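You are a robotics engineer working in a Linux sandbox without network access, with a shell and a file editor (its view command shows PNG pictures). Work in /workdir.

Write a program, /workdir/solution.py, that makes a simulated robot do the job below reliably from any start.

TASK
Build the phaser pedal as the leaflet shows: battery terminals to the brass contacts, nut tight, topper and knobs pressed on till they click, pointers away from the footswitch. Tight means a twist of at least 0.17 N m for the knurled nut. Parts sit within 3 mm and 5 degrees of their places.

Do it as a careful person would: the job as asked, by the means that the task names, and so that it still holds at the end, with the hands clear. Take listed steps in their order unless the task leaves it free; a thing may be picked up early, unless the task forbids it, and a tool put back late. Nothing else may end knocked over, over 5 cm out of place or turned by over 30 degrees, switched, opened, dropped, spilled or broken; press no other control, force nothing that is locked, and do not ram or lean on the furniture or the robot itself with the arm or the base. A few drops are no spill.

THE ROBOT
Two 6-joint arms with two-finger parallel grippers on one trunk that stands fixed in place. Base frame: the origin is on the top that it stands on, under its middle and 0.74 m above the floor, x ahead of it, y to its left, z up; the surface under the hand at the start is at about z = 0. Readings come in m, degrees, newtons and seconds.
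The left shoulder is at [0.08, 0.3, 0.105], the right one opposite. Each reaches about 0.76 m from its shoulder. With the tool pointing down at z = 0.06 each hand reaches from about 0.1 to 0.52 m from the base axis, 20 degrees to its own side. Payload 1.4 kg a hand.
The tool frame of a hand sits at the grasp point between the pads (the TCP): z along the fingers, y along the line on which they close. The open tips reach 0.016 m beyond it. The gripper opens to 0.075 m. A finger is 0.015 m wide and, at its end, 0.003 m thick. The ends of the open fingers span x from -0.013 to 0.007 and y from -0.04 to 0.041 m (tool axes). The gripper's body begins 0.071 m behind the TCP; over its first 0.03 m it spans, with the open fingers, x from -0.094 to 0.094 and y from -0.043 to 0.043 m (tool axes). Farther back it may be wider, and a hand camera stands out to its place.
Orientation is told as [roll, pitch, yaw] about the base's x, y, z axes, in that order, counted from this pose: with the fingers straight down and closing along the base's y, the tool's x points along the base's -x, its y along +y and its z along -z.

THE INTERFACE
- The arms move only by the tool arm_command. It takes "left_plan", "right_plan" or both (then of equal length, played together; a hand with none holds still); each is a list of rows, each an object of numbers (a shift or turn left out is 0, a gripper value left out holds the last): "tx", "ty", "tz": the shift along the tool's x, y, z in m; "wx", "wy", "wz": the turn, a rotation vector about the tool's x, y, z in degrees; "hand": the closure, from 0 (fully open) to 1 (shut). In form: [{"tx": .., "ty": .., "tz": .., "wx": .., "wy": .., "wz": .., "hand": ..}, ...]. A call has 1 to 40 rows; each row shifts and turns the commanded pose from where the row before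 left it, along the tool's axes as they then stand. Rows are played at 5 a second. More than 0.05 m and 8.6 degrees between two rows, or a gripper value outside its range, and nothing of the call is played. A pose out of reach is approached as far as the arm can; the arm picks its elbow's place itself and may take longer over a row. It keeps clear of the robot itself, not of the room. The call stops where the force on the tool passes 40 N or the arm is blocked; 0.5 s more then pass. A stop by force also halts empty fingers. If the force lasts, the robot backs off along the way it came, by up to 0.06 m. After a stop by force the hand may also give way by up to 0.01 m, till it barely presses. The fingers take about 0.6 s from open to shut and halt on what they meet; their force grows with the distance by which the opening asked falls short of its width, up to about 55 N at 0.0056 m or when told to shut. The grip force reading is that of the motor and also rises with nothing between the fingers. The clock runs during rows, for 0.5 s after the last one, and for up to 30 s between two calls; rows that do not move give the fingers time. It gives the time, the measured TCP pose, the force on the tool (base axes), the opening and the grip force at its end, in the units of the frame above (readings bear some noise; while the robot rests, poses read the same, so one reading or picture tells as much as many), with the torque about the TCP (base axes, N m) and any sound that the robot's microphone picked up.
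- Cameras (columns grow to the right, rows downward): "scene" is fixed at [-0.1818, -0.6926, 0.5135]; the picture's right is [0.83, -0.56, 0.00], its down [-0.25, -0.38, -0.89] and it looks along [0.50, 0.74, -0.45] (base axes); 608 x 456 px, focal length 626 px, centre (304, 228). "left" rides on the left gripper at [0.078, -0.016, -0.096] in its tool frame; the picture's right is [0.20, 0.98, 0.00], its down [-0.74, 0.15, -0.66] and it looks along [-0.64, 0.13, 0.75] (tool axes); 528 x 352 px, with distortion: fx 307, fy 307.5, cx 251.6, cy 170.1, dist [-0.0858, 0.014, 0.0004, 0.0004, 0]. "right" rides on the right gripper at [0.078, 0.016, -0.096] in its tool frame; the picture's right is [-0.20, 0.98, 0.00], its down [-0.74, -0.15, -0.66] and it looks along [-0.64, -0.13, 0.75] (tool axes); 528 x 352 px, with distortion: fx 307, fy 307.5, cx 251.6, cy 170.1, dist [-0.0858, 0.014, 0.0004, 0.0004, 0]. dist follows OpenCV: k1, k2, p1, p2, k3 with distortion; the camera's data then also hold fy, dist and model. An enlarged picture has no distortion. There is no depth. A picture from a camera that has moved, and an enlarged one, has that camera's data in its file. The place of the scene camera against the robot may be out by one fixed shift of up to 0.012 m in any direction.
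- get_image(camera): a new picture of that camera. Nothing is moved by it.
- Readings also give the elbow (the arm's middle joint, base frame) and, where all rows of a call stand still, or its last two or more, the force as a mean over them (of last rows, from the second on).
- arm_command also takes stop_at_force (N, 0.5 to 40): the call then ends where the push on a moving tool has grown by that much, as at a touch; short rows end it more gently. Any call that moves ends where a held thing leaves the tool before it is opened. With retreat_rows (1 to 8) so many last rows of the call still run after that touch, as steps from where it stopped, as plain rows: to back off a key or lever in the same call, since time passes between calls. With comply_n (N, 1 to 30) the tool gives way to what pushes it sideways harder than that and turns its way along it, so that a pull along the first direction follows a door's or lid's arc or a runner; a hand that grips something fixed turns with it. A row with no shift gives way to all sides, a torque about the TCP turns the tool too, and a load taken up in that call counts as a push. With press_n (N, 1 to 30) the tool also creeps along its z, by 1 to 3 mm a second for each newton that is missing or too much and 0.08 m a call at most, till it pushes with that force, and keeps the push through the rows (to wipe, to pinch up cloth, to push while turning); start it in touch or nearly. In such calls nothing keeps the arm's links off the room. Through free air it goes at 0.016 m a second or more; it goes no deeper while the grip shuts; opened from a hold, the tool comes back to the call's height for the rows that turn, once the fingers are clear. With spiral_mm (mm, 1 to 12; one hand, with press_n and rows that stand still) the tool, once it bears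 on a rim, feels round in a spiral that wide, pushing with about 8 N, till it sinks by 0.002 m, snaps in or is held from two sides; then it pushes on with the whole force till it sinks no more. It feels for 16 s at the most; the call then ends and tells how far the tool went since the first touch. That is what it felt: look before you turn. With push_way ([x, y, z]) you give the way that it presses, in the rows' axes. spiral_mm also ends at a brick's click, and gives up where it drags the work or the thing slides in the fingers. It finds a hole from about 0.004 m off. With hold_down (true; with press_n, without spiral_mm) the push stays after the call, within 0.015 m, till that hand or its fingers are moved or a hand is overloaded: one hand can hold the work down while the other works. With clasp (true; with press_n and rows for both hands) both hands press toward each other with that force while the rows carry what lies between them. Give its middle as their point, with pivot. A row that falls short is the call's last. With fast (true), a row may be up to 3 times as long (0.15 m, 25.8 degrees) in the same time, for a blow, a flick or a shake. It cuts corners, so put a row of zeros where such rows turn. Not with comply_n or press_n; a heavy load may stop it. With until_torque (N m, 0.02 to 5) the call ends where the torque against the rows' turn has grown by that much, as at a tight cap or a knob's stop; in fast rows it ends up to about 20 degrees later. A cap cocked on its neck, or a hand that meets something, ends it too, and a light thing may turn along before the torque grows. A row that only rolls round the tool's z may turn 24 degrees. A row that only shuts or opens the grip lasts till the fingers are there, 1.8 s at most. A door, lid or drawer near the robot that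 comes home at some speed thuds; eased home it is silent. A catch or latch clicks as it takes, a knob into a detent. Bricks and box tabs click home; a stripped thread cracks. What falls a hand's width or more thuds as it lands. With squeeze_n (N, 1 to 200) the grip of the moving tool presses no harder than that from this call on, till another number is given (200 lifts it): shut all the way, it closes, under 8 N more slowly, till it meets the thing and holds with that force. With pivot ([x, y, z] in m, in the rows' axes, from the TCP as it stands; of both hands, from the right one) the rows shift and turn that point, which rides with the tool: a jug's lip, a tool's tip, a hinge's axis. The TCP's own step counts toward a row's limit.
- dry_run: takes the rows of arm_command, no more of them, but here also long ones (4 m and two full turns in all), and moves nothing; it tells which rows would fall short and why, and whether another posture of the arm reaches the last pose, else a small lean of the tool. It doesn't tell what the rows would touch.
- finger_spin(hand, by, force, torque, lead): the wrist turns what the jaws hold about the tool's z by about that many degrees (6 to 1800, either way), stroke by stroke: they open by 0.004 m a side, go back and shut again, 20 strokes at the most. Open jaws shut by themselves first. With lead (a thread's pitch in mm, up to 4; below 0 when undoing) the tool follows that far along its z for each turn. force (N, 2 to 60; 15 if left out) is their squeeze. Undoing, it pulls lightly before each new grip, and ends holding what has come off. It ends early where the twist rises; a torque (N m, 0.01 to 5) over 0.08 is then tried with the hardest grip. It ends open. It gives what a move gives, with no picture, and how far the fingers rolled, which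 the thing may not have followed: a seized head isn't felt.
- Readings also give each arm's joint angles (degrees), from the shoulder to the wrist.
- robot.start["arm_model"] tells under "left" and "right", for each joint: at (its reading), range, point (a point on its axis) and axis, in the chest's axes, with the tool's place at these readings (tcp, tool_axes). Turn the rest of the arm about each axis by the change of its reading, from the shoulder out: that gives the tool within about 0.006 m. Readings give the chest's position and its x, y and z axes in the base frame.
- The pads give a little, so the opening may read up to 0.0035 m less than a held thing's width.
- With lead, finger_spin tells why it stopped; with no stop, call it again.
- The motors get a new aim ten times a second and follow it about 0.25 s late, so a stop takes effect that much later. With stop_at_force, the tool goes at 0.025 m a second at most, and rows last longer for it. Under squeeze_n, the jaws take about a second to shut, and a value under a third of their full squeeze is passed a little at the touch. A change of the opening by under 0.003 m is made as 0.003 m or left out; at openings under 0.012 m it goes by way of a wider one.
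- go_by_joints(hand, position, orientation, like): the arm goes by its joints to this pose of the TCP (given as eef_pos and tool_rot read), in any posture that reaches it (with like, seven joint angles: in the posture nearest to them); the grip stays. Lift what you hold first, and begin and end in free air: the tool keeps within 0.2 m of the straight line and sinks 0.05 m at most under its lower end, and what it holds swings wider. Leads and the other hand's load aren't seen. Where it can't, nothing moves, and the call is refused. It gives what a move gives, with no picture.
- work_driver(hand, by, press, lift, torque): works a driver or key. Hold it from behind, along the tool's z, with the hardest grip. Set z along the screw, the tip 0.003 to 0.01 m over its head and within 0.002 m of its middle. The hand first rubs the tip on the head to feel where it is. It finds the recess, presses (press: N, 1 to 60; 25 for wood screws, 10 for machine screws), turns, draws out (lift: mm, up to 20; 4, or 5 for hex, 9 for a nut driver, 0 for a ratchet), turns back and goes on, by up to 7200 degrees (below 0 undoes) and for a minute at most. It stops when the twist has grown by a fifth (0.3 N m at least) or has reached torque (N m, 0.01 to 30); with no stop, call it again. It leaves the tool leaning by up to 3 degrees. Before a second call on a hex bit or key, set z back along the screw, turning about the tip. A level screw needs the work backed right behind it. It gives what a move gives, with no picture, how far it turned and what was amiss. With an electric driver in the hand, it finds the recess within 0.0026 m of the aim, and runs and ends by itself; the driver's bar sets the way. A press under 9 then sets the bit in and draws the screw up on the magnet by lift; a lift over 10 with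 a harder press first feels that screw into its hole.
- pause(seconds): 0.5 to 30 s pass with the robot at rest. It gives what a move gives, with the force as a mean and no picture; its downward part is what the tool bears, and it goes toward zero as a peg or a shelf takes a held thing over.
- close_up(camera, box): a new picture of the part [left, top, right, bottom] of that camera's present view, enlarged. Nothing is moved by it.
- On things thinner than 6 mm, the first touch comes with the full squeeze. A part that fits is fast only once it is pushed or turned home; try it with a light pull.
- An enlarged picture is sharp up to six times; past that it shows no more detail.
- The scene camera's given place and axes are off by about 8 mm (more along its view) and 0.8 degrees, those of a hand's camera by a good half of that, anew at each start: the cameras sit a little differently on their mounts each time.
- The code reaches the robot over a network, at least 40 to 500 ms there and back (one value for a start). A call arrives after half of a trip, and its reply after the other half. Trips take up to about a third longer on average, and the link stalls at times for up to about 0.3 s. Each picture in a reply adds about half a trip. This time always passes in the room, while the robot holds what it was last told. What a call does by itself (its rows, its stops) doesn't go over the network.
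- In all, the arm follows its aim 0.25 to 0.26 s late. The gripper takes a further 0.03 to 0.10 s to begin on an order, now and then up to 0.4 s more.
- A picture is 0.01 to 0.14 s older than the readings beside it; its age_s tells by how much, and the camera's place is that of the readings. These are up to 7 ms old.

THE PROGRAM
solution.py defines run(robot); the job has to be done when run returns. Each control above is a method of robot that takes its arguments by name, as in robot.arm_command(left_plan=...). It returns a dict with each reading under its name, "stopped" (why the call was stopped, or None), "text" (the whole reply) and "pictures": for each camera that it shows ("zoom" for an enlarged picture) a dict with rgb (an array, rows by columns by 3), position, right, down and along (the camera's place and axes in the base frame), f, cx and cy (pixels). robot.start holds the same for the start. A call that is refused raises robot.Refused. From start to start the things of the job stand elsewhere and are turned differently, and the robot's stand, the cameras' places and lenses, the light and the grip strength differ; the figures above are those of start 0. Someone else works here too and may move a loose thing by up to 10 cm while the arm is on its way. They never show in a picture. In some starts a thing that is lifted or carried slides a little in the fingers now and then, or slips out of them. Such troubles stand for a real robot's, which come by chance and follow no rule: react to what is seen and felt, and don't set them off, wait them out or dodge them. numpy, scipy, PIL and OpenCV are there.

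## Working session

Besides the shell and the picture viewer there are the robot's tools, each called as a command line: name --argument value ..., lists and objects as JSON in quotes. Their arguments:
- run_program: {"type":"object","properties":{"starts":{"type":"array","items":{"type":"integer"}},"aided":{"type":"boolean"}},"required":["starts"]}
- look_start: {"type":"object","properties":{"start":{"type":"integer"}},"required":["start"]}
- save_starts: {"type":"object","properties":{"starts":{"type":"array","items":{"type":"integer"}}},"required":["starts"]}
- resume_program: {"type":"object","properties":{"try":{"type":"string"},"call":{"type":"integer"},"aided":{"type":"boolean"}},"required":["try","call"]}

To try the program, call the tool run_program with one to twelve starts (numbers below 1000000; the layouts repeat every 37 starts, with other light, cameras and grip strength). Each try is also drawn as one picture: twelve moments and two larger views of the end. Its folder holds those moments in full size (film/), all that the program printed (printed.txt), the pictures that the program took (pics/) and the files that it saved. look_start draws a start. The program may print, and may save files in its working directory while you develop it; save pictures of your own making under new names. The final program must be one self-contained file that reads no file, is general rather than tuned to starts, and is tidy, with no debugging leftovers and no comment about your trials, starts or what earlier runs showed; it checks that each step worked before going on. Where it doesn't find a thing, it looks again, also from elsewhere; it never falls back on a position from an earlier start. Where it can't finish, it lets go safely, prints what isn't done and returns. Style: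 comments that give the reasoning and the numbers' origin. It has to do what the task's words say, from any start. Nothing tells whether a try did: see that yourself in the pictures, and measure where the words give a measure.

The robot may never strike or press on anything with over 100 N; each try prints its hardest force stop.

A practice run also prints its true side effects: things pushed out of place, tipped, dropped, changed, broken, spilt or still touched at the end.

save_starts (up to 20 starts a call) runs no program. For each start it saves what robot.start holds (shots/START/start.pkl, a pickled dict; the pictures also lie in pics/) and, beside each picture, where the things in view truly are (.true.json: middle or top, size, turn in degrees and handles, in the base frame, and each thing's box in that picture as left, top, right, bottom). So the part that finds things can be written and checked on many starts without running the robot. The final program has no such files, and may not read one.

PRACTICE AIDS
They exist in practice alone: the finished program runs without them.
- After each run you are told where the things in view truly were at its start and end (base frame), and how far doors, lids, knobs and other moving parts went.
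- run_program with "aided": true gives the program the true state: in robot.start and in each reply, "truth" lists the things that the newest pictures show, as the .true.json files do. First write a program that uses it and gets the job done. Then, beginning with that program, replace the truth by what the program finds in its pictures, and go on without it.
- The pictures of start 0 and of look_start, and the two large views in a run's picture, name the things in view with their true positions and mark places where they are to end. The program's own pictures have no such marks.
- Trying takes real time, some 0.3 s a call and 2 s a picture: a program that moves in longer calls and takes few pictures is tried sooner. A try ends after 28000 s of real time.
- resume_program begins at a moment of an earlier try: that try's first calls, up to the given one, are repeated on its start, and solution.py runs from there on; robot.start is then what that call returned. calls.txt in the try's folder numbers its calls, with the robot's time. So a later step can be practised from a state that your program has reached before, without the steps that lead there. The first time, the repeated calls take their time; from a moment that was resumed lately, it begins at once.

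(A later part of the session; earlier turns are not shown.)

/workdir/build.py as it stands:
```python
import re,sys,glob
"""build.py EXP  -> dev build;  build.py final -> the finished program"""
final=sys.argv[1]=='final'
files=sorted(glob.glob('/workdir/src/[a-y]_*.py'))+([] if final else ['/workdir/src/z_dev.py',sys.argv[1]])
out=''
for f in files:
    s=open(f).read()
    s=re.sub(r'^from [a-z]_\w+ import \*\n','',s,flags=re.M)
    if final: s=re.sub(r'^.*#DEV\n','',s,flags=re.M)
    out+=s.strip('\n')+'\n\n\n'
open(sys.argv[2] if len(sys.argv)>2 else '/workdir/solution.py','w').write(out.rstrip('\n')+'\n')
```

```bash
cd /workdir && for s in 157 227 226; do echo "== $s"; awk '/held circuit/{f=1} f{print} /done circuit/{exit}' runs/041_start$s/trace.txt | grep -v "dry\|arm_command\|standby\|CHECK" | cut -c11-150 | sed 's/circuit board/B/'; done | head -120
```

```text
== 157
  held B: [ 0.13  0.12 -0.21 -0.28 -0.14  0.03]
   see base r76 0.37/0.79 s3 len 529 d[ 0.3   0.1  -0.09 -0.02  0.06 -0.02]
   see B r76 0.34/0.70 s94 len 544 d[-0.3  -0.73 -1.96  0.04 -2.82  0.25] FAILED
   see base l77 0.21/0.77 s10 len 232 d[-0.27 -0.64  1.11 -0.27 -0.44  0.42]
     rival B 0.71 s324 -> 0.79 s1 len 799 d[ 0.25  0.02 -1.68 -0.36 -3.25  0.25] SWITCH
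   see B l77 0.47/0.79 s1 len 799 d[ 0.25  0.02 -1.68 -0.36 -3.25  0.25]
  watch B: miss [ 0.44 -1.   61.97 -2.45 -4.48 -0.14] doubt [0.34 0.27 0.52 0.23 0.25 0.19]
   see base r78 0.38/0.78 s5 len 442 d[ 0.43  0.27 -0.22 -0.04  0.06 -0.07]
   see B r78 0.45/0.76 s8 len 572 d[-0.74 -0.52 -0.4   0.08 -0.66 -0.09]
   see base l79 0.21/0.77 s51 len 198 d[-0.95  0.72 -0.06  0.47  0.18  0.28]
   see B l79 0.50/0.79 s3 len 800 d[ 0.04 -0.05 -0.02 -0.13  0.01 -0.03]
  watch B: miss [-0.63 -1.6  18.63 -0.09 -0.43  0.03] doubt [0.12 0.11 0.18 0.12 0.12 0.11]
   see base r80 0.35/0.76 s5 len 374 d[ 0.29  0.13 -0.23 -0.03  0.08 -0.08]
   see B r80 0.28/0.63 s150 len 592 d[-1.37  0.26 -0.46 -0.58 -1.37  0.69] FAILED
   see base l81 0.20/0.77 s21 len 187 d[-1.46 -0.65 -0.5  -0.11 -0.03  0.01]
     rival B 0.60 s117 -> 0.79 s1 len 803 d[ 0.01 -0.06 -1.39 -0.76 -3.54 -0.17] SWITCH
   see B l81 0.44/0.79 s1 len 803 d[ 0.01 -0.06 -1.39 -0.76 -3.54 -0.17]
  watch B: miss [-1.23  0.58  8.2   0.09 -3.09 -0.13] doubt [0.17 0.11 0.39 0.2  0.21 0.15]
   see base r82 0.35/0.78 s3 len 379 d[ 0.21  0.16 -0.18 -0.02  0.06 -0.06]
   see B r82 0.41/0.75 s13 len 587 d[-1.08 -1.04 -0.7   0.23 -0.35  0.09]
   see base l83 0.20/0.78 s17 len 243 d[ 1.12  0.96 -0.77  0.15 -0.09  0.2 ]
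   see B l83 0.50/0.79 s1 len 804 d[ 0.01 -0.02  0.04 -0.05  0.04  0.  ]
  watch B: miss [-1.04 -0.83  7.67  0.13  0.17  0.05] doubt [0.1  0.09 0.17 0.12 0.12 0.1 ]
   see base r84 0.36/0.77 s4 len 390 d[ 0.25  0.17 -0.16 -0.04  0.07 -0.06]
   see B r84 0.45/0.77 s7 len 588 d[-0.52  0.18 -0.41  0.22  0.05  0.04]
   see base l85 0.25/0.76 s2 len 200 d[ 0.01  0.21 -0.11 -0.01 -0.01  0.  ]
   see B l85 0.51/0.79 s1 len 804 d[ 0.03  0.02 -0.06 -0.03  0.01  0.02]
  watch B: miss [-0.63  0.84 10.09  0.39  0.23  0.13] doubt [0.09 0.09 0.16 0.1  0.11 0.09]
   see base r86 0.34/0.78 s2 len 360 d[ 0.16  0.11 -0.1  -0.01  0.05 -0.06]
   see B r86 0.45/0.75 s5 len 585 d[0.33 0.52 0.02 0.12 0.07 0.15]
   see base l87 0.22/0.67 s16 len 222 d[ 0.11 -0.61  0.13 -0.16 -0.07 -0.1 ]
   see B l87 0.50/0.79 s3 len 804 d[-0.05 -0.04  0.1  -0.03  0.03 -0.02]
  watch B: miss [-2.26  1.14  7.52  0.39  0.44 -0.28] doubt [0.08 0.09 0.16 0.1  0.1  0.09]
  lowered B to 0.0: [-0.26  1.12  1.59 -0.12  0.04 -0.1 ] F -0.1
   see base r88 0.31/0.78 s1 len 292 d[ 0.16  0.2  -0.15 -0.04  0.02 -0.07]
   see B r88 0.48/0.76 s3 len 583 d[-0.44  0.1   1.03  0.01  0.02  0.03]
   see base l89 0.25/0.75 s11 len 278 d[ 0.52  0.57 -1.13 -0.06  0.08  0.02]
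   see B l89 0.47/0.78 s3 len 796 d[ 0.09 -0.2   0.18  0.05 -0.05 -0.03]
  watch B: miss [ 0.02  0.6   0.13  0.07 -0.05 -0.04] doubt [0.1  0.09 0.17 0.12 0.12 0.13]
   see base r90 0.32/0.78 s1 len 318 d[ 0.35  0.17 -0.2  -0.06  0.02 -0.08]
   see B r90 0.49/0.76 s1 len 674 d[-0.42 -0.16  0.15  0.36 -0.17  0.34]
   see base l91 0.27/0.80 s2 len 289 d[-0.27  0.45  0.59  0.02  0.    0.12]
   see B l91 0.52/0.81 s4 len 844 d[-0.09 -0.01  0.37 -0.32  0.09 -0.05]
  watch B: miss [-0.16  0.5   0.15  0.33 -0.15  0.23] doubt [0.09 0.08 0.1  0.12 0.11 0.12]
 done B [-0.16  0.5   0.15  0.33 -0.15  0.23]
== 227
  held B: [ 0.69  0.35  0.28 -0.28  0.28  0.57]
   see base r94 0.40/0.77 s3 len 615 d[0.09 0.28 0.17 0.01 0.01 0.1 ]
   see B r94 0.45/0.67 s5 len 575 d[-0.08 -0.79 -0.56  0.6  -0.06 -0.  ]
   see B l95 0.51/0.77 s2 len 774 d[ 0.09  0.02 -0.11 -0.06  0.05  0.06]
  watch B: miss [ 0.58 -2.64 59.65  0.12 -0.05  0.03] doubt [0.62 0.4  0.43 0.14 0.14 0.16]
   see base r96 0.38/0.77 s3 len 482 d[ 0.33  0.26 -0.21 -0.01  0.04 -0.07]
   see B r96 0.23/0.76 s236 len 636 d[-1.08  0.   -1.97 -0.3  -2.79  0.03] FAILED
   see base l97 0.21/0.73 s1 len 175 d[-0.69 -0.37  0.42  0.    0.09  0.13]
     rival B 0.56 s122 -> 0.77 s1 len 803 d[ 0.05 -0.06 -1.45 -0.25 -3.5   0.13] SWITCH
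   see B l97 0.46/0.77 s1 len 803 d[ 0.05 -0.06 -1.45 -0.25 -3.5   0.13]
  watch B: miss [-1.9   2.66 16.96  0.33 -3.    0.29] doubt [0.19 0.16 0.42 0.23 0.24 0.17]
   see base r98 0.36/0.77 s1 len 443 d[ 0.18  0.14 -0.15  0.01  0.03 -0.04]
   see B r98 0.45/0.78 s7 len 609 d[ 0.42 -0.51 -1.24 -0.07 -0.21 -0.16]
   see B l99 0.51/0.77 s1 len 784 d[-0.07 -0.02  0.14  0.01  0.03  0.08]
  watch B: miss [-0.86  0.94 11.97  0.05 -0.17  0.18] doubt [0.36 0.25 0.31 0.13 0.13 0.12]
   see base r100 0.36/0.77 s1 len 431 d[ 0.16  0.19 -0.12 -0.01  0.02 -0.03]
   see B r100 0.50/0.78 s2 len 626 d[-0.1   0.3  -0.29 -0.03  0.02 -0.1 ]
   see B l101 0.50/0.78 s1 len 802 d[-0.03  0.01  0.05  0.02 -0.    0.03]
  watch B: miss [ 0.38 -0.33 11.01 -0.07 -0.26  0.14] doubt [0.39 0.26 0.32 0.11 0.11 0.11]
  lowered B to 0.0: [ 0.69 -0.4  -0.37  0.09  0.08 -0.35] F 2.1
   see base r102 0.31/0.77 s1 len 316 d[ 0.24  0.22 -0.22  0.02  0.03 -0.06]
   see B r102 0.47/0.78 s2 len 622 d[-0.28  0.44  0.66 -0.15  0.13 -0.08]
   see base l103 0.24/0.82 s16 len 204 d[ 0.95  0.68 -1.45 -0.12  0.14 -0.36]
   see B l103 0.52/0.77 s6 len 794 d[-0.05 -0.13  0.28  0.21 -0.18  0.27]
  watch B: miss [-0.04 -0.22  0.3  -0.08 -0.06 -0.07] doubt [0.11 0.09 0.19 0.13 0.12 0.13]
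   see base r104 0.33/0.76 s1 len 350 d[ 0.31  0.28 -0.2  -0.01  0.    0.13]
   see B r104 0.46/0.76 s0 len 704 d[-0.05  0.01 -0.24  0.26 -0.16 -0.22]
   see base l105 0.25/0.78 s8 len 246 d[ 0.34 -0.82  1.41 -0.22 -0.05  0.26]
   see B l105 0.53/0.77 s2 len 794 d[-0.18  0.1   0.2  -0.06 -0.12  0.12]
  watch B: miss [-0.12 -0.21  0.09  0.21 -0.23 -0.27] doubt [0.13 0.08 0.14 0.12 0.12 0.12]
 done B [-0.12 -0.21  0.09  0.21 -0.23 -0.27]
== 226
  held B: [ 0.45  0.07 -0.43  0.07 -0.03  0.16]
   see base r80 0.38/0.77 s2 len 558 d[ 0.01  0.13  0.12 -0.01  0.03 -0.06]
   see B r80 0.33/0.67 s134 len 539 d[-1.37 -0.61 -1.16  0.39 -3.39  0.48] FAILED
     rival B 0.60 s239 -> 0.75 s1 len 795 d[ 0.24 -0.13 -1.73 -0.44 -3.97  0.35] SWITCH
   see B l81 0.46/0.75 s1 len 795 d[ 0.24 -0.13 -1.73 -0.44 -3.97  0.35]
  watch B: miss [-0.31 -0.99 61.71 -3.99 -8.04  0.33] doubt [1.01 1.02 0.97 0.3  0.3  0.3 ]
   see base r82 0.38/0.77 s5 len 473 d[ 0.27  0.24 -0.04  0.01  0.03 -0.13]
   see B r82 0.46/0.72 s6 len 559 d[ 0.41 -0.15 -0.89  0.55 -0.18 -0.4 ]
   see B l83 0.52/0.76 s1 len 790 d[-0.02  0.03  0.05  0.    0.02  0.04]
  watch B: miss [ 1.36 -0.37 20.75  0.33 -0.59 -0.13] doubt [0.68 0.36 0.39 0.14 0.13 0.14]
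   see base r84 0.38/0.78 s4 len 418 d[ 0.33  0.22 -0.24 -0.01  0.05 -0.09]
   see B r84 0.46/0.74 s2 len 571 d[ 0.29  0.39 -0.35  0.14 -0.06 -0.11]
   see B l85 0.50/0.76 s0 len 791 d[ 0.02 -0.   -0.04  0.01  0.    0.01]
  watch B: miss [-0.42  0.14 11.38  0.2   0.07 -0.07] doubt [0.6  0.32 0.37 0.12 0.11 0.12]
  lowered B to 0.0: [ 0.8   0.06  1.06 -0.02 -0.03 -0.15] F 1.0
   see base r86 0.35/0.76 s1 len 379 d[ 0.35  0.22 -0.22 -0.03 -0.03 -0.02]
   see B r86 0.45/0.73 s2 len 562 d[ 0.73  0.35  0.37 -0.17 -0.01 -0.12]
   see base l87 0.22/0.81 s4 len 166 d[-0.35  0.12 -0.51 -0.05 -0.13 -0.03]
   see B l87 0.49/0.77 s5 len 774 d[ 0.12 -0.24  0.17  0.04  0.05  0.13]
  watch B: miss [ 1.17  0.45 -0.23  0.09 -0.02 -0.12] doubt [0.12 0.09 0.18 0.12 0.12 0.13]
   see base r88 0.36/0.74 s3 len 392 d[ 0.63  0.37 -0.43 -0.02  0.03 -0.05]
   see B r88 0.48/0.73 s1 len 657 d[-0.54  0.09  0.18  0.06 -0.18  0.06]
   see base l89 0.23/0.79 s2 len 208 d[ 0.27 -0.45  0.31 -0.19 -0.    0.17]
   see B l89 0.50/0.79 s3 len 729 d[ 0.08 -0.18 -0.07 -0.1   0.04  0.05]
  watch B: miss [ 0.81  0.5  -0.12  0.09 -0.2  -0.1 ] doubt [0.17 0.08 0.13 0.12 0.12 0.13]
 done B [ 0.81  0.5  -0.12  0.09 -0.2  -0.1 ]
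```

```bash
cd /workdir && python3 build.py final /tmp/final.py && python3 tmp/unused.py; wc /tmp/final.py; awk 'length>120' /tmp/final.py | wc -l; grep -n "trace\|DEV\|checkpoint\|number" /tmp/final.py | head; sed -n 1,330p /tmp/final.py
```

```text
undefined set()
  1949  13110 104249 /tmp/final.py
0
1090:        vague = np.sqrt(np.trace(doubt[:3, :3])) > 5
1120:        margin = 6 + 2 * np.sqrt(np.trace(things[0].doubt_from(arm.camera)[:3, :3]))
"""Builds the phaser pedal from its kit.

The leaflet's order is: two jacks with their noses outward, the battery with its terminals to the brass contacts,
the circuit board, the shell, the knurled nut, the topper, and three knobs (black on MIX, red on DEPTH, cream on SPEED)
with their pointers away from the footswitch.

The parts fit to about a millimetre, while the hands are a centimetre or more from where they are read. So nothing is
placed by the readings alone. Models of the parts' edges are fitted to enlarged pictures from both hand cameras, and
one Kalman filter turns these fits into the poses of the parts and the errors of the arms and cameras. One hand works
while the other stands aside and watches. Each step is checked by sight, grip width, click or twist; a part that has
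been moved, dropped or knocked over is sought again, stood up if need be, and fitted anew.
"""

from dataclasses import dataclass, replace
from functools import lru_cache
from itertools import combinations_with_replacement, product

import cv2
import numpy as np
from scipy.spatial import ConvexHull
from scipy.spatial.transform import Rotation


# ---------------------------------------------------------------------------------------------
# Poses. Everything inside the program is in millimetres and degrees; a pose is a 4 x 4 matrix.
# ---------------------------------------------------------------------------------------------

def pose(place=(0, 0, 0), yaw=0.0, pitch=0.0, roll=0.0):
    out = np.eye(4)
    out[:3, :3] = Rotation.from_euler("xyz", [roll, pitch, yaw], degrees=True).as_matrix()
    out[:3, 3] = place
    return out


def inv(a):
    out = np.eye(4)
    out[:3, :3] = a[:3, :3].T
    out[:3, 3] = -a[:3, :3].T @ a[:3, 3]
    return out


def apply(a, points):
    return np.asarray(points, float) @ a[:3, :3].T + a[:3, 3]


def nudge(a, step):
    """The pose shifted by step[:3] and turned about its own origin by step[3:] (outer axes)."""
    out = a.copy()
    out[:3, 3] += step[:3]
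    out[:3, :3] = cv2.Rodrigues(np.radians(np.asarray(step[3:], float)))[0] @ a[:3, :3]
    return out


def gap(a, b):
    """The step that nudges b into a."""
    turn = Rotation.from_matrix(a[:3, :3] @ b[:3, :3].T).as_rotvec(degrees=True)
    return np.r_[a[:3, 3] - b[:3, 3], turn]


def wrap(angle, period=360.0):
    return (angle + period / 2) % period - period / 2


def yaw_of(a):
    """The heading of a pose, taken from its y axis so that it also serves a hand that points down."""
    return np.degrees(np.arctan2(-a[0, 1], a[1, 1]))


def tilt_of(a):
    return np.degrees(np.arccos(np.clip(a[2, 2], -1, 1)))


def lifted(a, height):
    return nudge(a, [0, 0, height, 0, 0, 0])


def norm(v):
    return float(np.linalg.norm(v))


def unit(v):
    return v / np.linalg.norm(v, axis=-1, keepdims=True)


# The tool's axes with the fingers straight down, closing along y.
DOWN = np.diag([-1.0, 1.0, -1.0, 1.0])


def hand_pose(place, yaw=0.0, pitch=0.0, roll=0.0):
    """A tool pose: fingers down, leaning by pitch and roll in its own heading yaw."""
    return pose(place, yaw, pitch, roll) @ DOWN


# ---------------------------------------------------------------------------------------------
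# Shapes: the edges that a thing shows in a picture, and convex solids that hide what is behind.
# ---------------------------------------------------------------------------------------------

def ring(x, y, z, radius, sides=24, phase=0.0):
    angle = np.radians(phase) + np.arange(sides) * 2 * np.pi / sides
    return np.c_[x + radius * np.cos(angle), y + radius * np.sin(angle), np.full(sides, float(z))]


def rect(x0, x1, y0, y1, z):
    return np.array([[x0, y0, z], [x1, y0, z], [x1, y1, z], [x0, y1, z]], float)


class Shape:
    def __init__(self):
        self.lines = []     # (start, end, weight) of every sharp edge
        self.tubes = []     # (start, end, radius, weight): their outline depends on the view
        self.solids = []    # corner points of convex solids
        self._planes = None

    def loop(self, points, weight=1.0, closed=True):
        points = np.asarray(points, float)
        ends = np.roll(points, -1, 0) if closed else points[1:]
        self.lines += [(a, b, weight) for a, b in zip(points, ends)]

    def solid(self, *points):
        self.solids.append(np.vstack(points))

    def prism(self, low, high, weights=(1, 1, 1)):
        """A convex solid between two outlines; the weights are of its lower, upright and upper edges."""
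        self.solid(low, high)
        if weights[0]:
            self.loop(low, weights[0])
        if weights[1]:
            self.lines += [(a, b, weights[1]) for a, b in zip(low, high)]
        if weights[2]:
            self.loop(high, weights[2])

    def box(self, x0, x1, y0, y1, z0, z1, weights=(1, 1, 1)):
        self.prism(rect(x0, x1, y0, y1, z0), rect(x0, x1, y0, y1, z1), weights)

    def post(self, x, y, z0, z1, radius, weights=(1, 1, 1)):
        """An upright cylinder."""
        self.prism(ring(x, y, z0, radius), ring(x, y, z1, radius), (weights[0], 0, weights[2]))
        self.tubes.append((np.array([x, y, z0], float), np.array([x, y, z1], float), radius, weights[1]))

    def add(self, other, at):
        """Builds another shape in at a pose; returns the whole."""
        self.lines += [(apply(at, a), apply(at, b), w) for a, b, w in other.lines]
        self.tubes += [(apply(at, a), apply(at, b), r, w) for a, b, r, w in other.tubes]
        self.solids += [apply(at, s) for s in other.solids]
        self._planes = None
        return self

    def corners(self):
        """The corners of the box round it."""
        points = np.vstack(self.solids)
        return np.stack(np.meshgrid(*zip(points.min(0), points.max(0))), -1).reshape(-1, 3)

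    def segments(self, eye):
        """Starts, ends and weights of all edges as seen from the point eye, hidden ones included."""
        found = list(self.lines)
        for a, b, radius, weight in self.tubes:
            axis = (b - a) / norm(b - a)
            toward = (eye - a) - axis * ((eye - a) @ axis)
            cos = min(radius / norm(toward), 1.0)
            toward = toward / norm(toward)
            for side in (-1, 1):
                out = radius * (cos * toward + side * np.sqrt(1 - cos * cos) * np.cross(axis, toward))
                found.append((a + out, b + out, weight))
        if not found:
            return np.zeros((0, 3)), np.zeros((0, 3)), np.zeros(0)
        return tuple(np.array(column, float) for column in zip(*found))

    def hides(self, eye, points, grow=-0.12):
        """Which points lie behind or in a solid. Shrunk a little, a solid leaves its own edges in view."""
        if self._planes is None:
            self._planes = []
            for corners in self.solids:
                middle = corners.mean(0)
                planes = np.unique(ConvexHull(corners).equations.round(6), axis=0)
                self._planes.append((planes, middle, np.linalg.norm(corners - middle, axis=1).max()))
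        rays = points - eye
        length2 = (rays * rays).sum(1)
        hidden = np.zeros(len(points), bool)
        for planes, middle, radius in self._planes:
            to_middle = middle - eye
            miss2 = to_middle @ to_middle - (rays @ to_middle) ** 2 / length2
            near = np.nonzero((miss2 < (radius + 2 * abs(grow)) ** 2) & ~hidden)[0]
            if not len(near):
                continue
            rate = rays[near] @ planes[:, :3].T
            rate[np.abs(rate) < 1e-9] = 1e-9
            cross = -(planes[:, :3] @ eye + planes[:, 3] - grow) / rate
            enter = np.where(rate < 0, cross, 0).max(1)
            leave = np.where(rate > 0, cross, 1).min(1)
            hidden[near] = enter < leave
        return hidden

    def shades(self, at, points, margin, side):
        """Whether the shape at this pose hides any of these points from far above (side 1) or below (side -1)."""
        return self.hides(apply(inv(at), at[:3, 3] + (0, 0, side * 5000)), apply(inv(at), points), margin).any()


# ---------------------------------------------------------------------------------------------
# Pictures, and fitting shapes to their edges.
# ---------------------------------------------------------------------------------------------

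MARGIN = 70     # the farthest shift of an outline in a search, in half pixels


class Picture:
    """A picture without distortion, and the frame of the camera that took it."""

    def __init__(self, data, camera):
        self.camera = camera
        self.rgb = np.ascontiguousarray(data["rgb"])
        self.f, self.centre = float(data["f"]), np.array([data["cx"], data["cy"]]) - 0.5
        self.size = np.array(self.rgb.shape[1::-1])
        # In logarithms an edge is as strong in a shadow as in the light; the offset calms the grain.
        self.log = np.log(cv2.GaussianBlur(self.rgb.astype(np.float32), (0, 0), 0.8) + 24.0)
        # But the lens blurs the light itself: only there does an edge stay in its place.
        self.light = cv2.GaussianBlur((self.rgb.astype(np.float32) / 255) ** 1.8, (0, 0), 0.8)
        self._maps = None

    def project(self, camera, points):
        local = apply(inv(camera), points)
        depth = np.maximum(local[..., 2], 1e-3)
        return self.centre + self.f * local[..., :2] / depth[..., None], depth

    def inside(self, pixels, margin=3):
        return np.all((pixels >= margin) & (pixels <= self.size - 1 - margin), axis=-1)

    def edge_maps(self):
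        """At half size, for each of eight directions: how surely such an edge is near, less the clutter there."""
        if self._maps is None:
            gx, gy = cv2.Sobel(self.log, -1, 1, 0) / 8, cv2.Sobel(self.log, -1, 0, 1) / 8
            maps = []
            for angle in np.arange(8) * np.pi / 8:
                cos, sin = np.float32(np.cos(angle)), np.float32(np.sin(angle))
                slope = np.linalg.norm(cos * gx + sin * gy, axis=2) - np.linalg.norm(cos * gy - sin * gx, axis=2)
                slope = np.maximum(slope, 0) ** 2
                near = cv2.GaussianBlur(cv2.dilate(slope / (slope + 0.03 ** 2), np.ones((3, 3))), (0, 0), 1.2)
                maps.append(cv2.resize(near, tuple(self.size // 2), interpolation=cv2.INTER_AREA))
            maps = np.array(maps)
            self._maps = np.pad(maps - 0.7 * maps.mean(0), ((0, 0), (MARGIN, MARGIN), (MARGIN, MARGIN)))
        return self._maps


def sample(image, pixels):
    """The image's values at pixel positions of any leading shape."""
    flat = pixels.reshape(-1, 2).astype(np.float32)
    count, width = len(flat), 1024
    grid = np.zeros((-(-max(count, 1) // width) * width, 2), np.float32)
    grid[:count] = flat
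    values = cv2.remap(image, grid.reshape(-1, width, 2), None, cv2.INTER_LINEAR, borderMode=cv2.BORDER_REPLICATE)
    return values.reshape((-1,) + image.shape[2:])[:count].reshape(pixels.shape[:-1] + image.shape[2:])


class Outline:
    """Points a few pixels apart on the edges of one thing that a picture should show."""

    def __init__(self, picture, camera, shape, at, screens, spacing=4.0):
        eye = apply(inv(at), camera[:3, 3])
        starts, ends, weights = shape.segments(eye)
        a, depth_a = picture.project(camera, apply(at, starts))
        b, depth_b = picture.project(camera, apply(at, ends))
        length = np.linalg.norm(b - a, axis=1) * (np.minimum(depth_a, depth_b) > 20) * (weights > 0)
        count = np.minimum(np.ceil(length / spacing), 300).astype(int)
        index = np.repeat(np.arange(len(count)), count)
        part = (np.arange(count.sum()) - np.repeat(np.cumsum(count) - count, count) + 0.5) / count[index]
        points = starts[index] + part[:, None] * (ends - starts)[index]
        world = apply(at, points)
        pixels, depth = picture.project(camera, world)
        keep = ~shape.hides(eye, points)
        weights = (weights * np.minimum(length / np.maximum(count, 1) / spacing, 1))[index]
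        self.spacing = spacing
        self.whole = max(spacing * (weights * depth)[keep].sum() / picture.f, 1.0)      # mm, were nothing in the way
        keep &= picture.inside(pixels)
        for other, other_at, grow in screens:
            back = inv(other_at)
            keep[keep] = ~other.hides(apply(back, camera[:3, 3]), apply(back, world[keep]), grow)
        self.points, self.pixels, self.depth, self.weights = points[keep], pixels[keep], depth[keep], weights[keep]
        along = (b - a)[index[keep]] / length[index[keep], None]
        self.normals = np.c_[-along[:, 1], along[:, 0]]

    def length(self, picture):
        """How much of it is in view, in millimetres."""
        return self.spacing * (self.weights * self.depth).sum() / picture.f

    def profiles(self, picture, reach):
        """The edge strength across each point, in pixel steps from -reach to reach."""
        steps = np.arange(-reach - 1, reach + 2)
        across = self.pixels[:, None] + steps[None, :, None] * self.normals[:, None]
        along = np.c_[self.normals[:, 1], -self.normals[:, 0]][:, None] * 1.5
        before, here, after = (sample(picture.log, across + k * along) for k in (-1, 0, 1))
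        mean = (before + here + after) / 3
        slope = np.linalg.norm(mean[:, 2:] - mean[:, :-2], axis=2) / 2
        # An edge that runs across the expected one does not count.
        askew = np.linalg.norm(after - before, axis=2)[:, 1:-1] / 3
        return np.maximum(slope - askew, 0) * picture.inside(across[:, 1:-1], 1)

    def find_edges(self, picture, reach, most=4):
        """Notes, for each point, where the strongest edges across it lie and how much they are trusted."""
        strength = self.profiles(picture, reach + 1)
        left, mid, right = strength[:, :-2], strength[:, 1:-1], strength[:, 2:]
        peaks = np.where((mid >= left) & (mid > right), mid, 0)
        best = np.argsort(-peaks, axis=1)[:, :most]
        peaks = np.take_along_axis(peaks, best, 1)
        # Each edge is placed at the middle of the steepest part of the light's slope there.
        steps = (best - reach)[..., None] + np.arange(-2.5, 2.6, 0.5)
        light = sample(picture.light, self.pixels[:, None, None] + steps[..., None] * self.normals[:, None, None])
        slope = np.linalg.norm(light[:, :, 2:] - light[:, :, :-2], axis=-1)
        steep = np.maximum(slope - 0.7 * slope[..., 1:-1].max(-1, keepdims=True), 0) + 1e-9
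        self.found = (self.pixels * self.normals).sum(1)[:, None] + (steep * steps[..., 1:-1]).sum(-1) / steep.sum(-1)
        # Grain makes slopes of about 0.01 a pixel; from 0.04 on an edge is surely one.
        self.trust = peaks ** 2 / (peaks ** 2 + 0.03 ** 2)

    def match(self, pixels, spread):
        """The distance from each point to its likeliest edge, and the weight of that match."""
        miss = self.found - (pixels * self.normals).sum(1)[:, None]
        belief = self.trust * np.exp(-0.5 * (miss / np.reshape(spread, (-1, 1))) ** 2)
        total = belief.sum(1)
        return (belief * miss).sum(1) / (total + 1e-12), self.weights * total / (total + 0.15)


# ---------------------------------------------------------------------------------------------
# What is believed about the arms, the cameras and the things: one Kalman filter for all of it.
# Since the errors are tied together, a part's place as seen from a hand is known much better
# than the place of either, and every picture also calibrates the arm that took it.
# ---------------------------------------------------------------------------------------------

class Belief:
    def __init__(self):
        self.cov = np.zeros((0, 0))
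        self.owners = []
```

```bash
cd /workdir && sed -n 108,201p src/d_parts.py; sed -n 250,288p src/f_eyes.py; sed -n 358,372p src/g_job.py
```

```text
    shape = Shape()
    shape.post(0, 0, 0, 12, 10)
    shape.solid(ring(0, 0, 12, 10), ring(0, 0, 13.5, 6))
    shape.loop(ring(0, 0, 0, 4.3))
    return shape


def knob_shape():
    shape = Shape()
    shape.post(0, 0, 0, 16, 8)
    shape.prism(ring(0, 0, 16, 8), ring(0, 0, 17, 7), (0, 0, 0.7))
    shape.loop(rect(0.85, 7.5, -1, 1, 17.1), 2)
    shape.loop(ring(0, 0, 0, 3.3))
    return shape


def gripper_shape(opening):
    return shaped_gripper(round(float(opening), 1))


@lru_cache(maxsize=16)
def shaped_gripper(opening):
    """The two fingers, which flare away from the camera, and the body behind them (tool axes)."""
    levels = [rect(-3.4, 7.6, -0.45, 1.54, 16), rect(-27.6, 8.0, 0.37, 6.42, -12.9),
              rect(-45.4, 9.4, 1.0, 14.76, -35), rect(-59.8, 9.5, 1.48, 21.29, -52)]
    finger, shape = Shape(), Shape()
    for k in range(3):
        finger.prism(levels[k], levels[k + 1], (k == 0, 1, 0))
    finger.solid(levels[3], rect(-94, 12, 1.5, 26, -71))
    for side in (-1, 1):
        shape.add(finger, np.diag([1, side, 1, 1]) @ pose((0, opening / 2, 0)))
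    shape.solid(rect(-94, 20, -43, 43, -71), rect(-94, 20, -43, 43, -160))
    return shape


def bracket_shape():
    """The rest of the gripper's body, on the camera's side, where it hides nothing from that camera."""
    shape = Shape()
    shape.box(20, 100, -43, 43, -160, -71)
    return shape


@dataclass(eq=False)
class Kind:
    """What is known beforehand of one kind of part."""
    shape: Shape
    colour: tuple           # log red/green, log blue/green and log green, as Picture.log has them; one or more
    mark: tuple             # a point at which that colour shows
    patch: float            # about how wide the colour is there
    dark: tuple = ()        # points that are darker than the rest of their face; they tell how it is turned
    period: float = 360     # the turn after which it looks the same; 0 where it is round
    pointer: int = 0        # 1 where it has a light pointer, -1 where a dark one
    stands: tuple = (6.0, 3.0)      # the height of its underside, give or take: on its tray or else on the table
    holds: tuple = ()       # where the fingertips go, and its width there; the last is for use after a fall
    dodge: tuple = (0, 0, 0)    # how far the fingertips move from there for each degree by which the hand leans
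    turns: tuple = (0, 180)     # the headings with which a hand can hold it
    pinches: tuple = ()     # heading, middle and width of each line along which it can be pinched to be shifted
    tilts: tuple = ()       # by about how much it may lean after a fall
    squeeze: float = 25.0   # newtons
    entry: float = 0.0      # how far above its seat it first meets the pedal
    rest: float = 0.0       # how far above its seat it stops under a light push
    snaps: bool = False


ANY_WAY = range(-165, 181, 15)
BASE = Kind(base_shape(), (-0.26, 0.46, 4.3), (FOOTSWITCH_X, 0, 25), 18, stands=(1.5, 0.3))
JACK = Kind(jack_shape(), (0.07, -0.09, 4.15), (0, 0, 15), 16, tilts=(0, 30, 60, 90),
            holds=(((0, 0, 8), 16),), turns=(-90, 90), entry=5.0,
            pinches=((90, (0, 0, 9.8), 16), (0, (0, -4.35, 10.2), 26.7)))
# Footswitch and standoff leave the fingers no room by the battery's middle, so it is held by its black cap.
# A hand that leans would come down on the footswitch's plunger, unless it holds on still nearer the end.
BATTERY = Kind(battery_shape(), (0.39, -0.84, 4.9), (0, 5, 10), 26, tilts=(0, 25, 55, 90),
               dark=((0, -16, 16.3), (-12.8, -16, 8), (12.8, -16, 8)),
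               holds=(((0, -16.5, 7.3), 25.6),), dodge=(0, -0.5, 0.2), turns=(-90,), squeeze=40, entry=6.0,
               pinches=((90, (0, 0.7, 8.2), 25.6), (0, (0, -0.4, 8.2), 45.8)))
# The board's green looks warmer where it faces the tray. Off its rails, its edges lie too low for the fingers, and it
# is held by the bushings of two pots.
BOARD = Kind(board_shape(), ((-0.34, -0.43, 4.6), (-0.12, -0.47, 4.5)), (0, 0, 1.6), 46, stands=(15.0, 7.5),
             tilts=(0, 20, 50, 100, 120, 180), holds=(((15, 0, -5), 46), ((14.5, 0, 14.5), 36.5)),
             entry=PIN_TOP - STANDOFF_TOP, pinches=((0, (14.5, 0, 0.8), 46), (90, (0, 0, 0.8), 68)))
SHELL = Kind(shell_shape(), (0.32, 0.47, 4.25), (0, 0, 36), 80, tilts=(0, 15, 35),
             dark=tuple((x, y, SHELL_HEIGHT) for x, y in POTS + [(FOOTSWITCH_X, 0)]),
             holds=(((0, 0, 16), 58.2),), entry=23.0, pinches=((0, (0, 0, 21), 58.2),))
NUT = Kind(nut_shape(), (0.30, -0.68, 4.3), (0, 0, 7), 22, period=30, tilts=(0, 25, 55, 90),
           holds=(((0, 0, 1.8), NUT_WIDTH),), turns=ANY_WAY, squeeze=50, entry=19.0, rest=6.4,
           pinches=tuple((turn, (0, 0, 4.5), NUT_WIDTH) for turn in range(15, 180, 30)))
ROUND = dict(period=0, tilts=(0, 25, 60, 90, 120, 155, 180), turns=ANY_WAY, squeeze=50, snaps=True)
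TOPPER = Kind(topper_shape(), (0.24, -1.15, 5.05), (0, 0, 12), 18, holds=(((0, 0, 3), 20),), entry=9.0, rest=1.3,
              pinches=tuple((turn, (0, 0, 6), 20) for turn in range(0, 180, 10)), **ROUND)
KNOB = dict(shape=knob_shape(), mark=(0, 0, 17), patch=14, holds=(((0, 0, 4.5), 16),), entry=10.8, rest=1.0,
            pinches=tuple((turn, (0, 0, 8), 16) for turn in range(0, 180, 10)), **ROUND)
BLACK_KNOB = Kind(colour=(0.07, -0.10, 4.05), pointer=1, **KNOB)
CREAM_KNOB = Kind(colour=(0.12, -0.22, 5.15), pointer=-1, **KNOB)
RED_KNOB = Kind(colour=(0.98, -0.15, 4.15), pointer=1, **KNOB)
        # Round things are quick to try, and a cream knob on its pale tray stands out little.
        for _ in range(6 if thing.kind.period else 25):
            spot = np.unravel_index(score.argmax(), score.shape)
            if score[spot] < 0.07:
                return
            cv2.circle(score, spot[::-1], int(wide), 0, -1)
            if all(norm(other.pose()[:2, 3] - places[spot][:2]) > 12 for other in self.others(thing)):
                yield places[spot]

    @staticmethod
    def colours(sighting, at, points):
        """The picture's logarithms at these points of a thing that lies at this pose."""
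        return sample(sighting.picture.log, sighting.picture.project(sighting.camera, apply(at, points))[0])

    def pointer_turn(self, kind, sighting):
        """By how much a knob's pointer is turned from its fitted pose; None where no such pointer shows."""
        points = np.stack([ring(0, 0, 17, radius, 120) for radius in (2.5, 3.5, 4.5, 5.5)])
        light = self.colours(sighting, sighting.at, points)[..., 1].mean(0)
        contrast = kind.pointer * (light - np.median(light))
        if contrast.max() < 0.2 or contrast.max() < -1.5 * contrast.min():
            return None
        weights = np.maximum(contrast - contrast.max() / 2, 0)
        return pose(yaw=np.degrees(np.angle(weights @ np.exp(2j * np.pi * np.arange(120) / 120))))

    def dark_turn(self, kind, sighting):
        """The half turn of a box-like part that puts its dark places where the picture has them; None where the
        faces in view leave that open. Each is set against a place 10 mm along its face, in the same light."""
        corners, eye = kind.shape.corners(), sighting.camera[:3, 3]
        middle, size = corners.mean(0), np.ptp(corners, axis=0)
        points = np.vstack([kind.dark, kind.dark - 10 * np.sign(kind.dark) * (size == size.max())])
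        turns = [pose(middle) @ np.diag([x, y, x * y, 1]) @ pose(-middle) for x in (1, -1) for y in (1, -1)]
        scores = []
        for turn in turns:
            at = sighting.at @ turn
            places = apply(at, points)
            shown = sighting.picture.inside(sighting.picture.project(sighting.camera, places)[0])
            # A face that is seen at a glancing angle tells nothing.
            shown &= ~kind.shape.hides(apply(inv(at), eye), apply(inv(at), places + 3 * unit(eye - places)), 0.5)
            for shape, other, _ in sighting.screens:
        """Poses in which a hand that leans so can bring a part down on its tray, the best first."""
        points, middle = np.vstack(thing.kind.shape.solids), thing.kind.shape.corners().mean(0)
        upright, poses = self.landing(thing.kind, grip.tool, lean) < 100, []
        for (rank, place), turn in product(enumerate(self.clear_places(thing)), range(0, 360, 15)):
            at = hand_pose((0, 0, 0), turn, lean) @ inv(grip.tool)
            at[:3, 3] += np.r_[place - apply(at, middle)[:2], TRAY - apply(at, points)[:, 2].min()]
            # Upright, it is to be turned as in its seat. Otherwise the pinch is to point at the shoulder,
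            # for then the wrist can lean either way about it.
            if upright:
                off = wrap(turn - yaw_of(grip.tool) - yaw_of(thing.goal()), thing.kind.period or 15)
            else:
                off = wrap(turn - 90 - grip.arm.swing_to(place), 180)
            poses.append((abs(off) + 10 * rank, at))
        return [at for _, at in sorted(poses, key=lambda each: each[0])]
```

```bash
cd /workdir && python3 build.py final && cmp solution.py /tmp/final.py && cp solution.py tmp/final_v1.py && tail -18 solution.py
```

```text
                    print(f"Trying again: {trouble}.")
            if not (part.done or part.fast):
                return


def run(robot):
    job = Job(robot)
    try:
        job.build()
    except Exception as trouble:        # whatever has gone wrong, the hands are still to let go and draw back
        print(f"Stopped: {trouble}.")
    for arm in job.leaving_order():
        try:
            job.give_up(arm)
        except Trouble as trouble:
            print(f"The {arm.side} hand could not be cleared: {trouble}.")
    left = [part.name for part in job.parts if not part.done]
    print("Not done: " + ", ".join(left) + "." if left else "The pedal is built.")
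```

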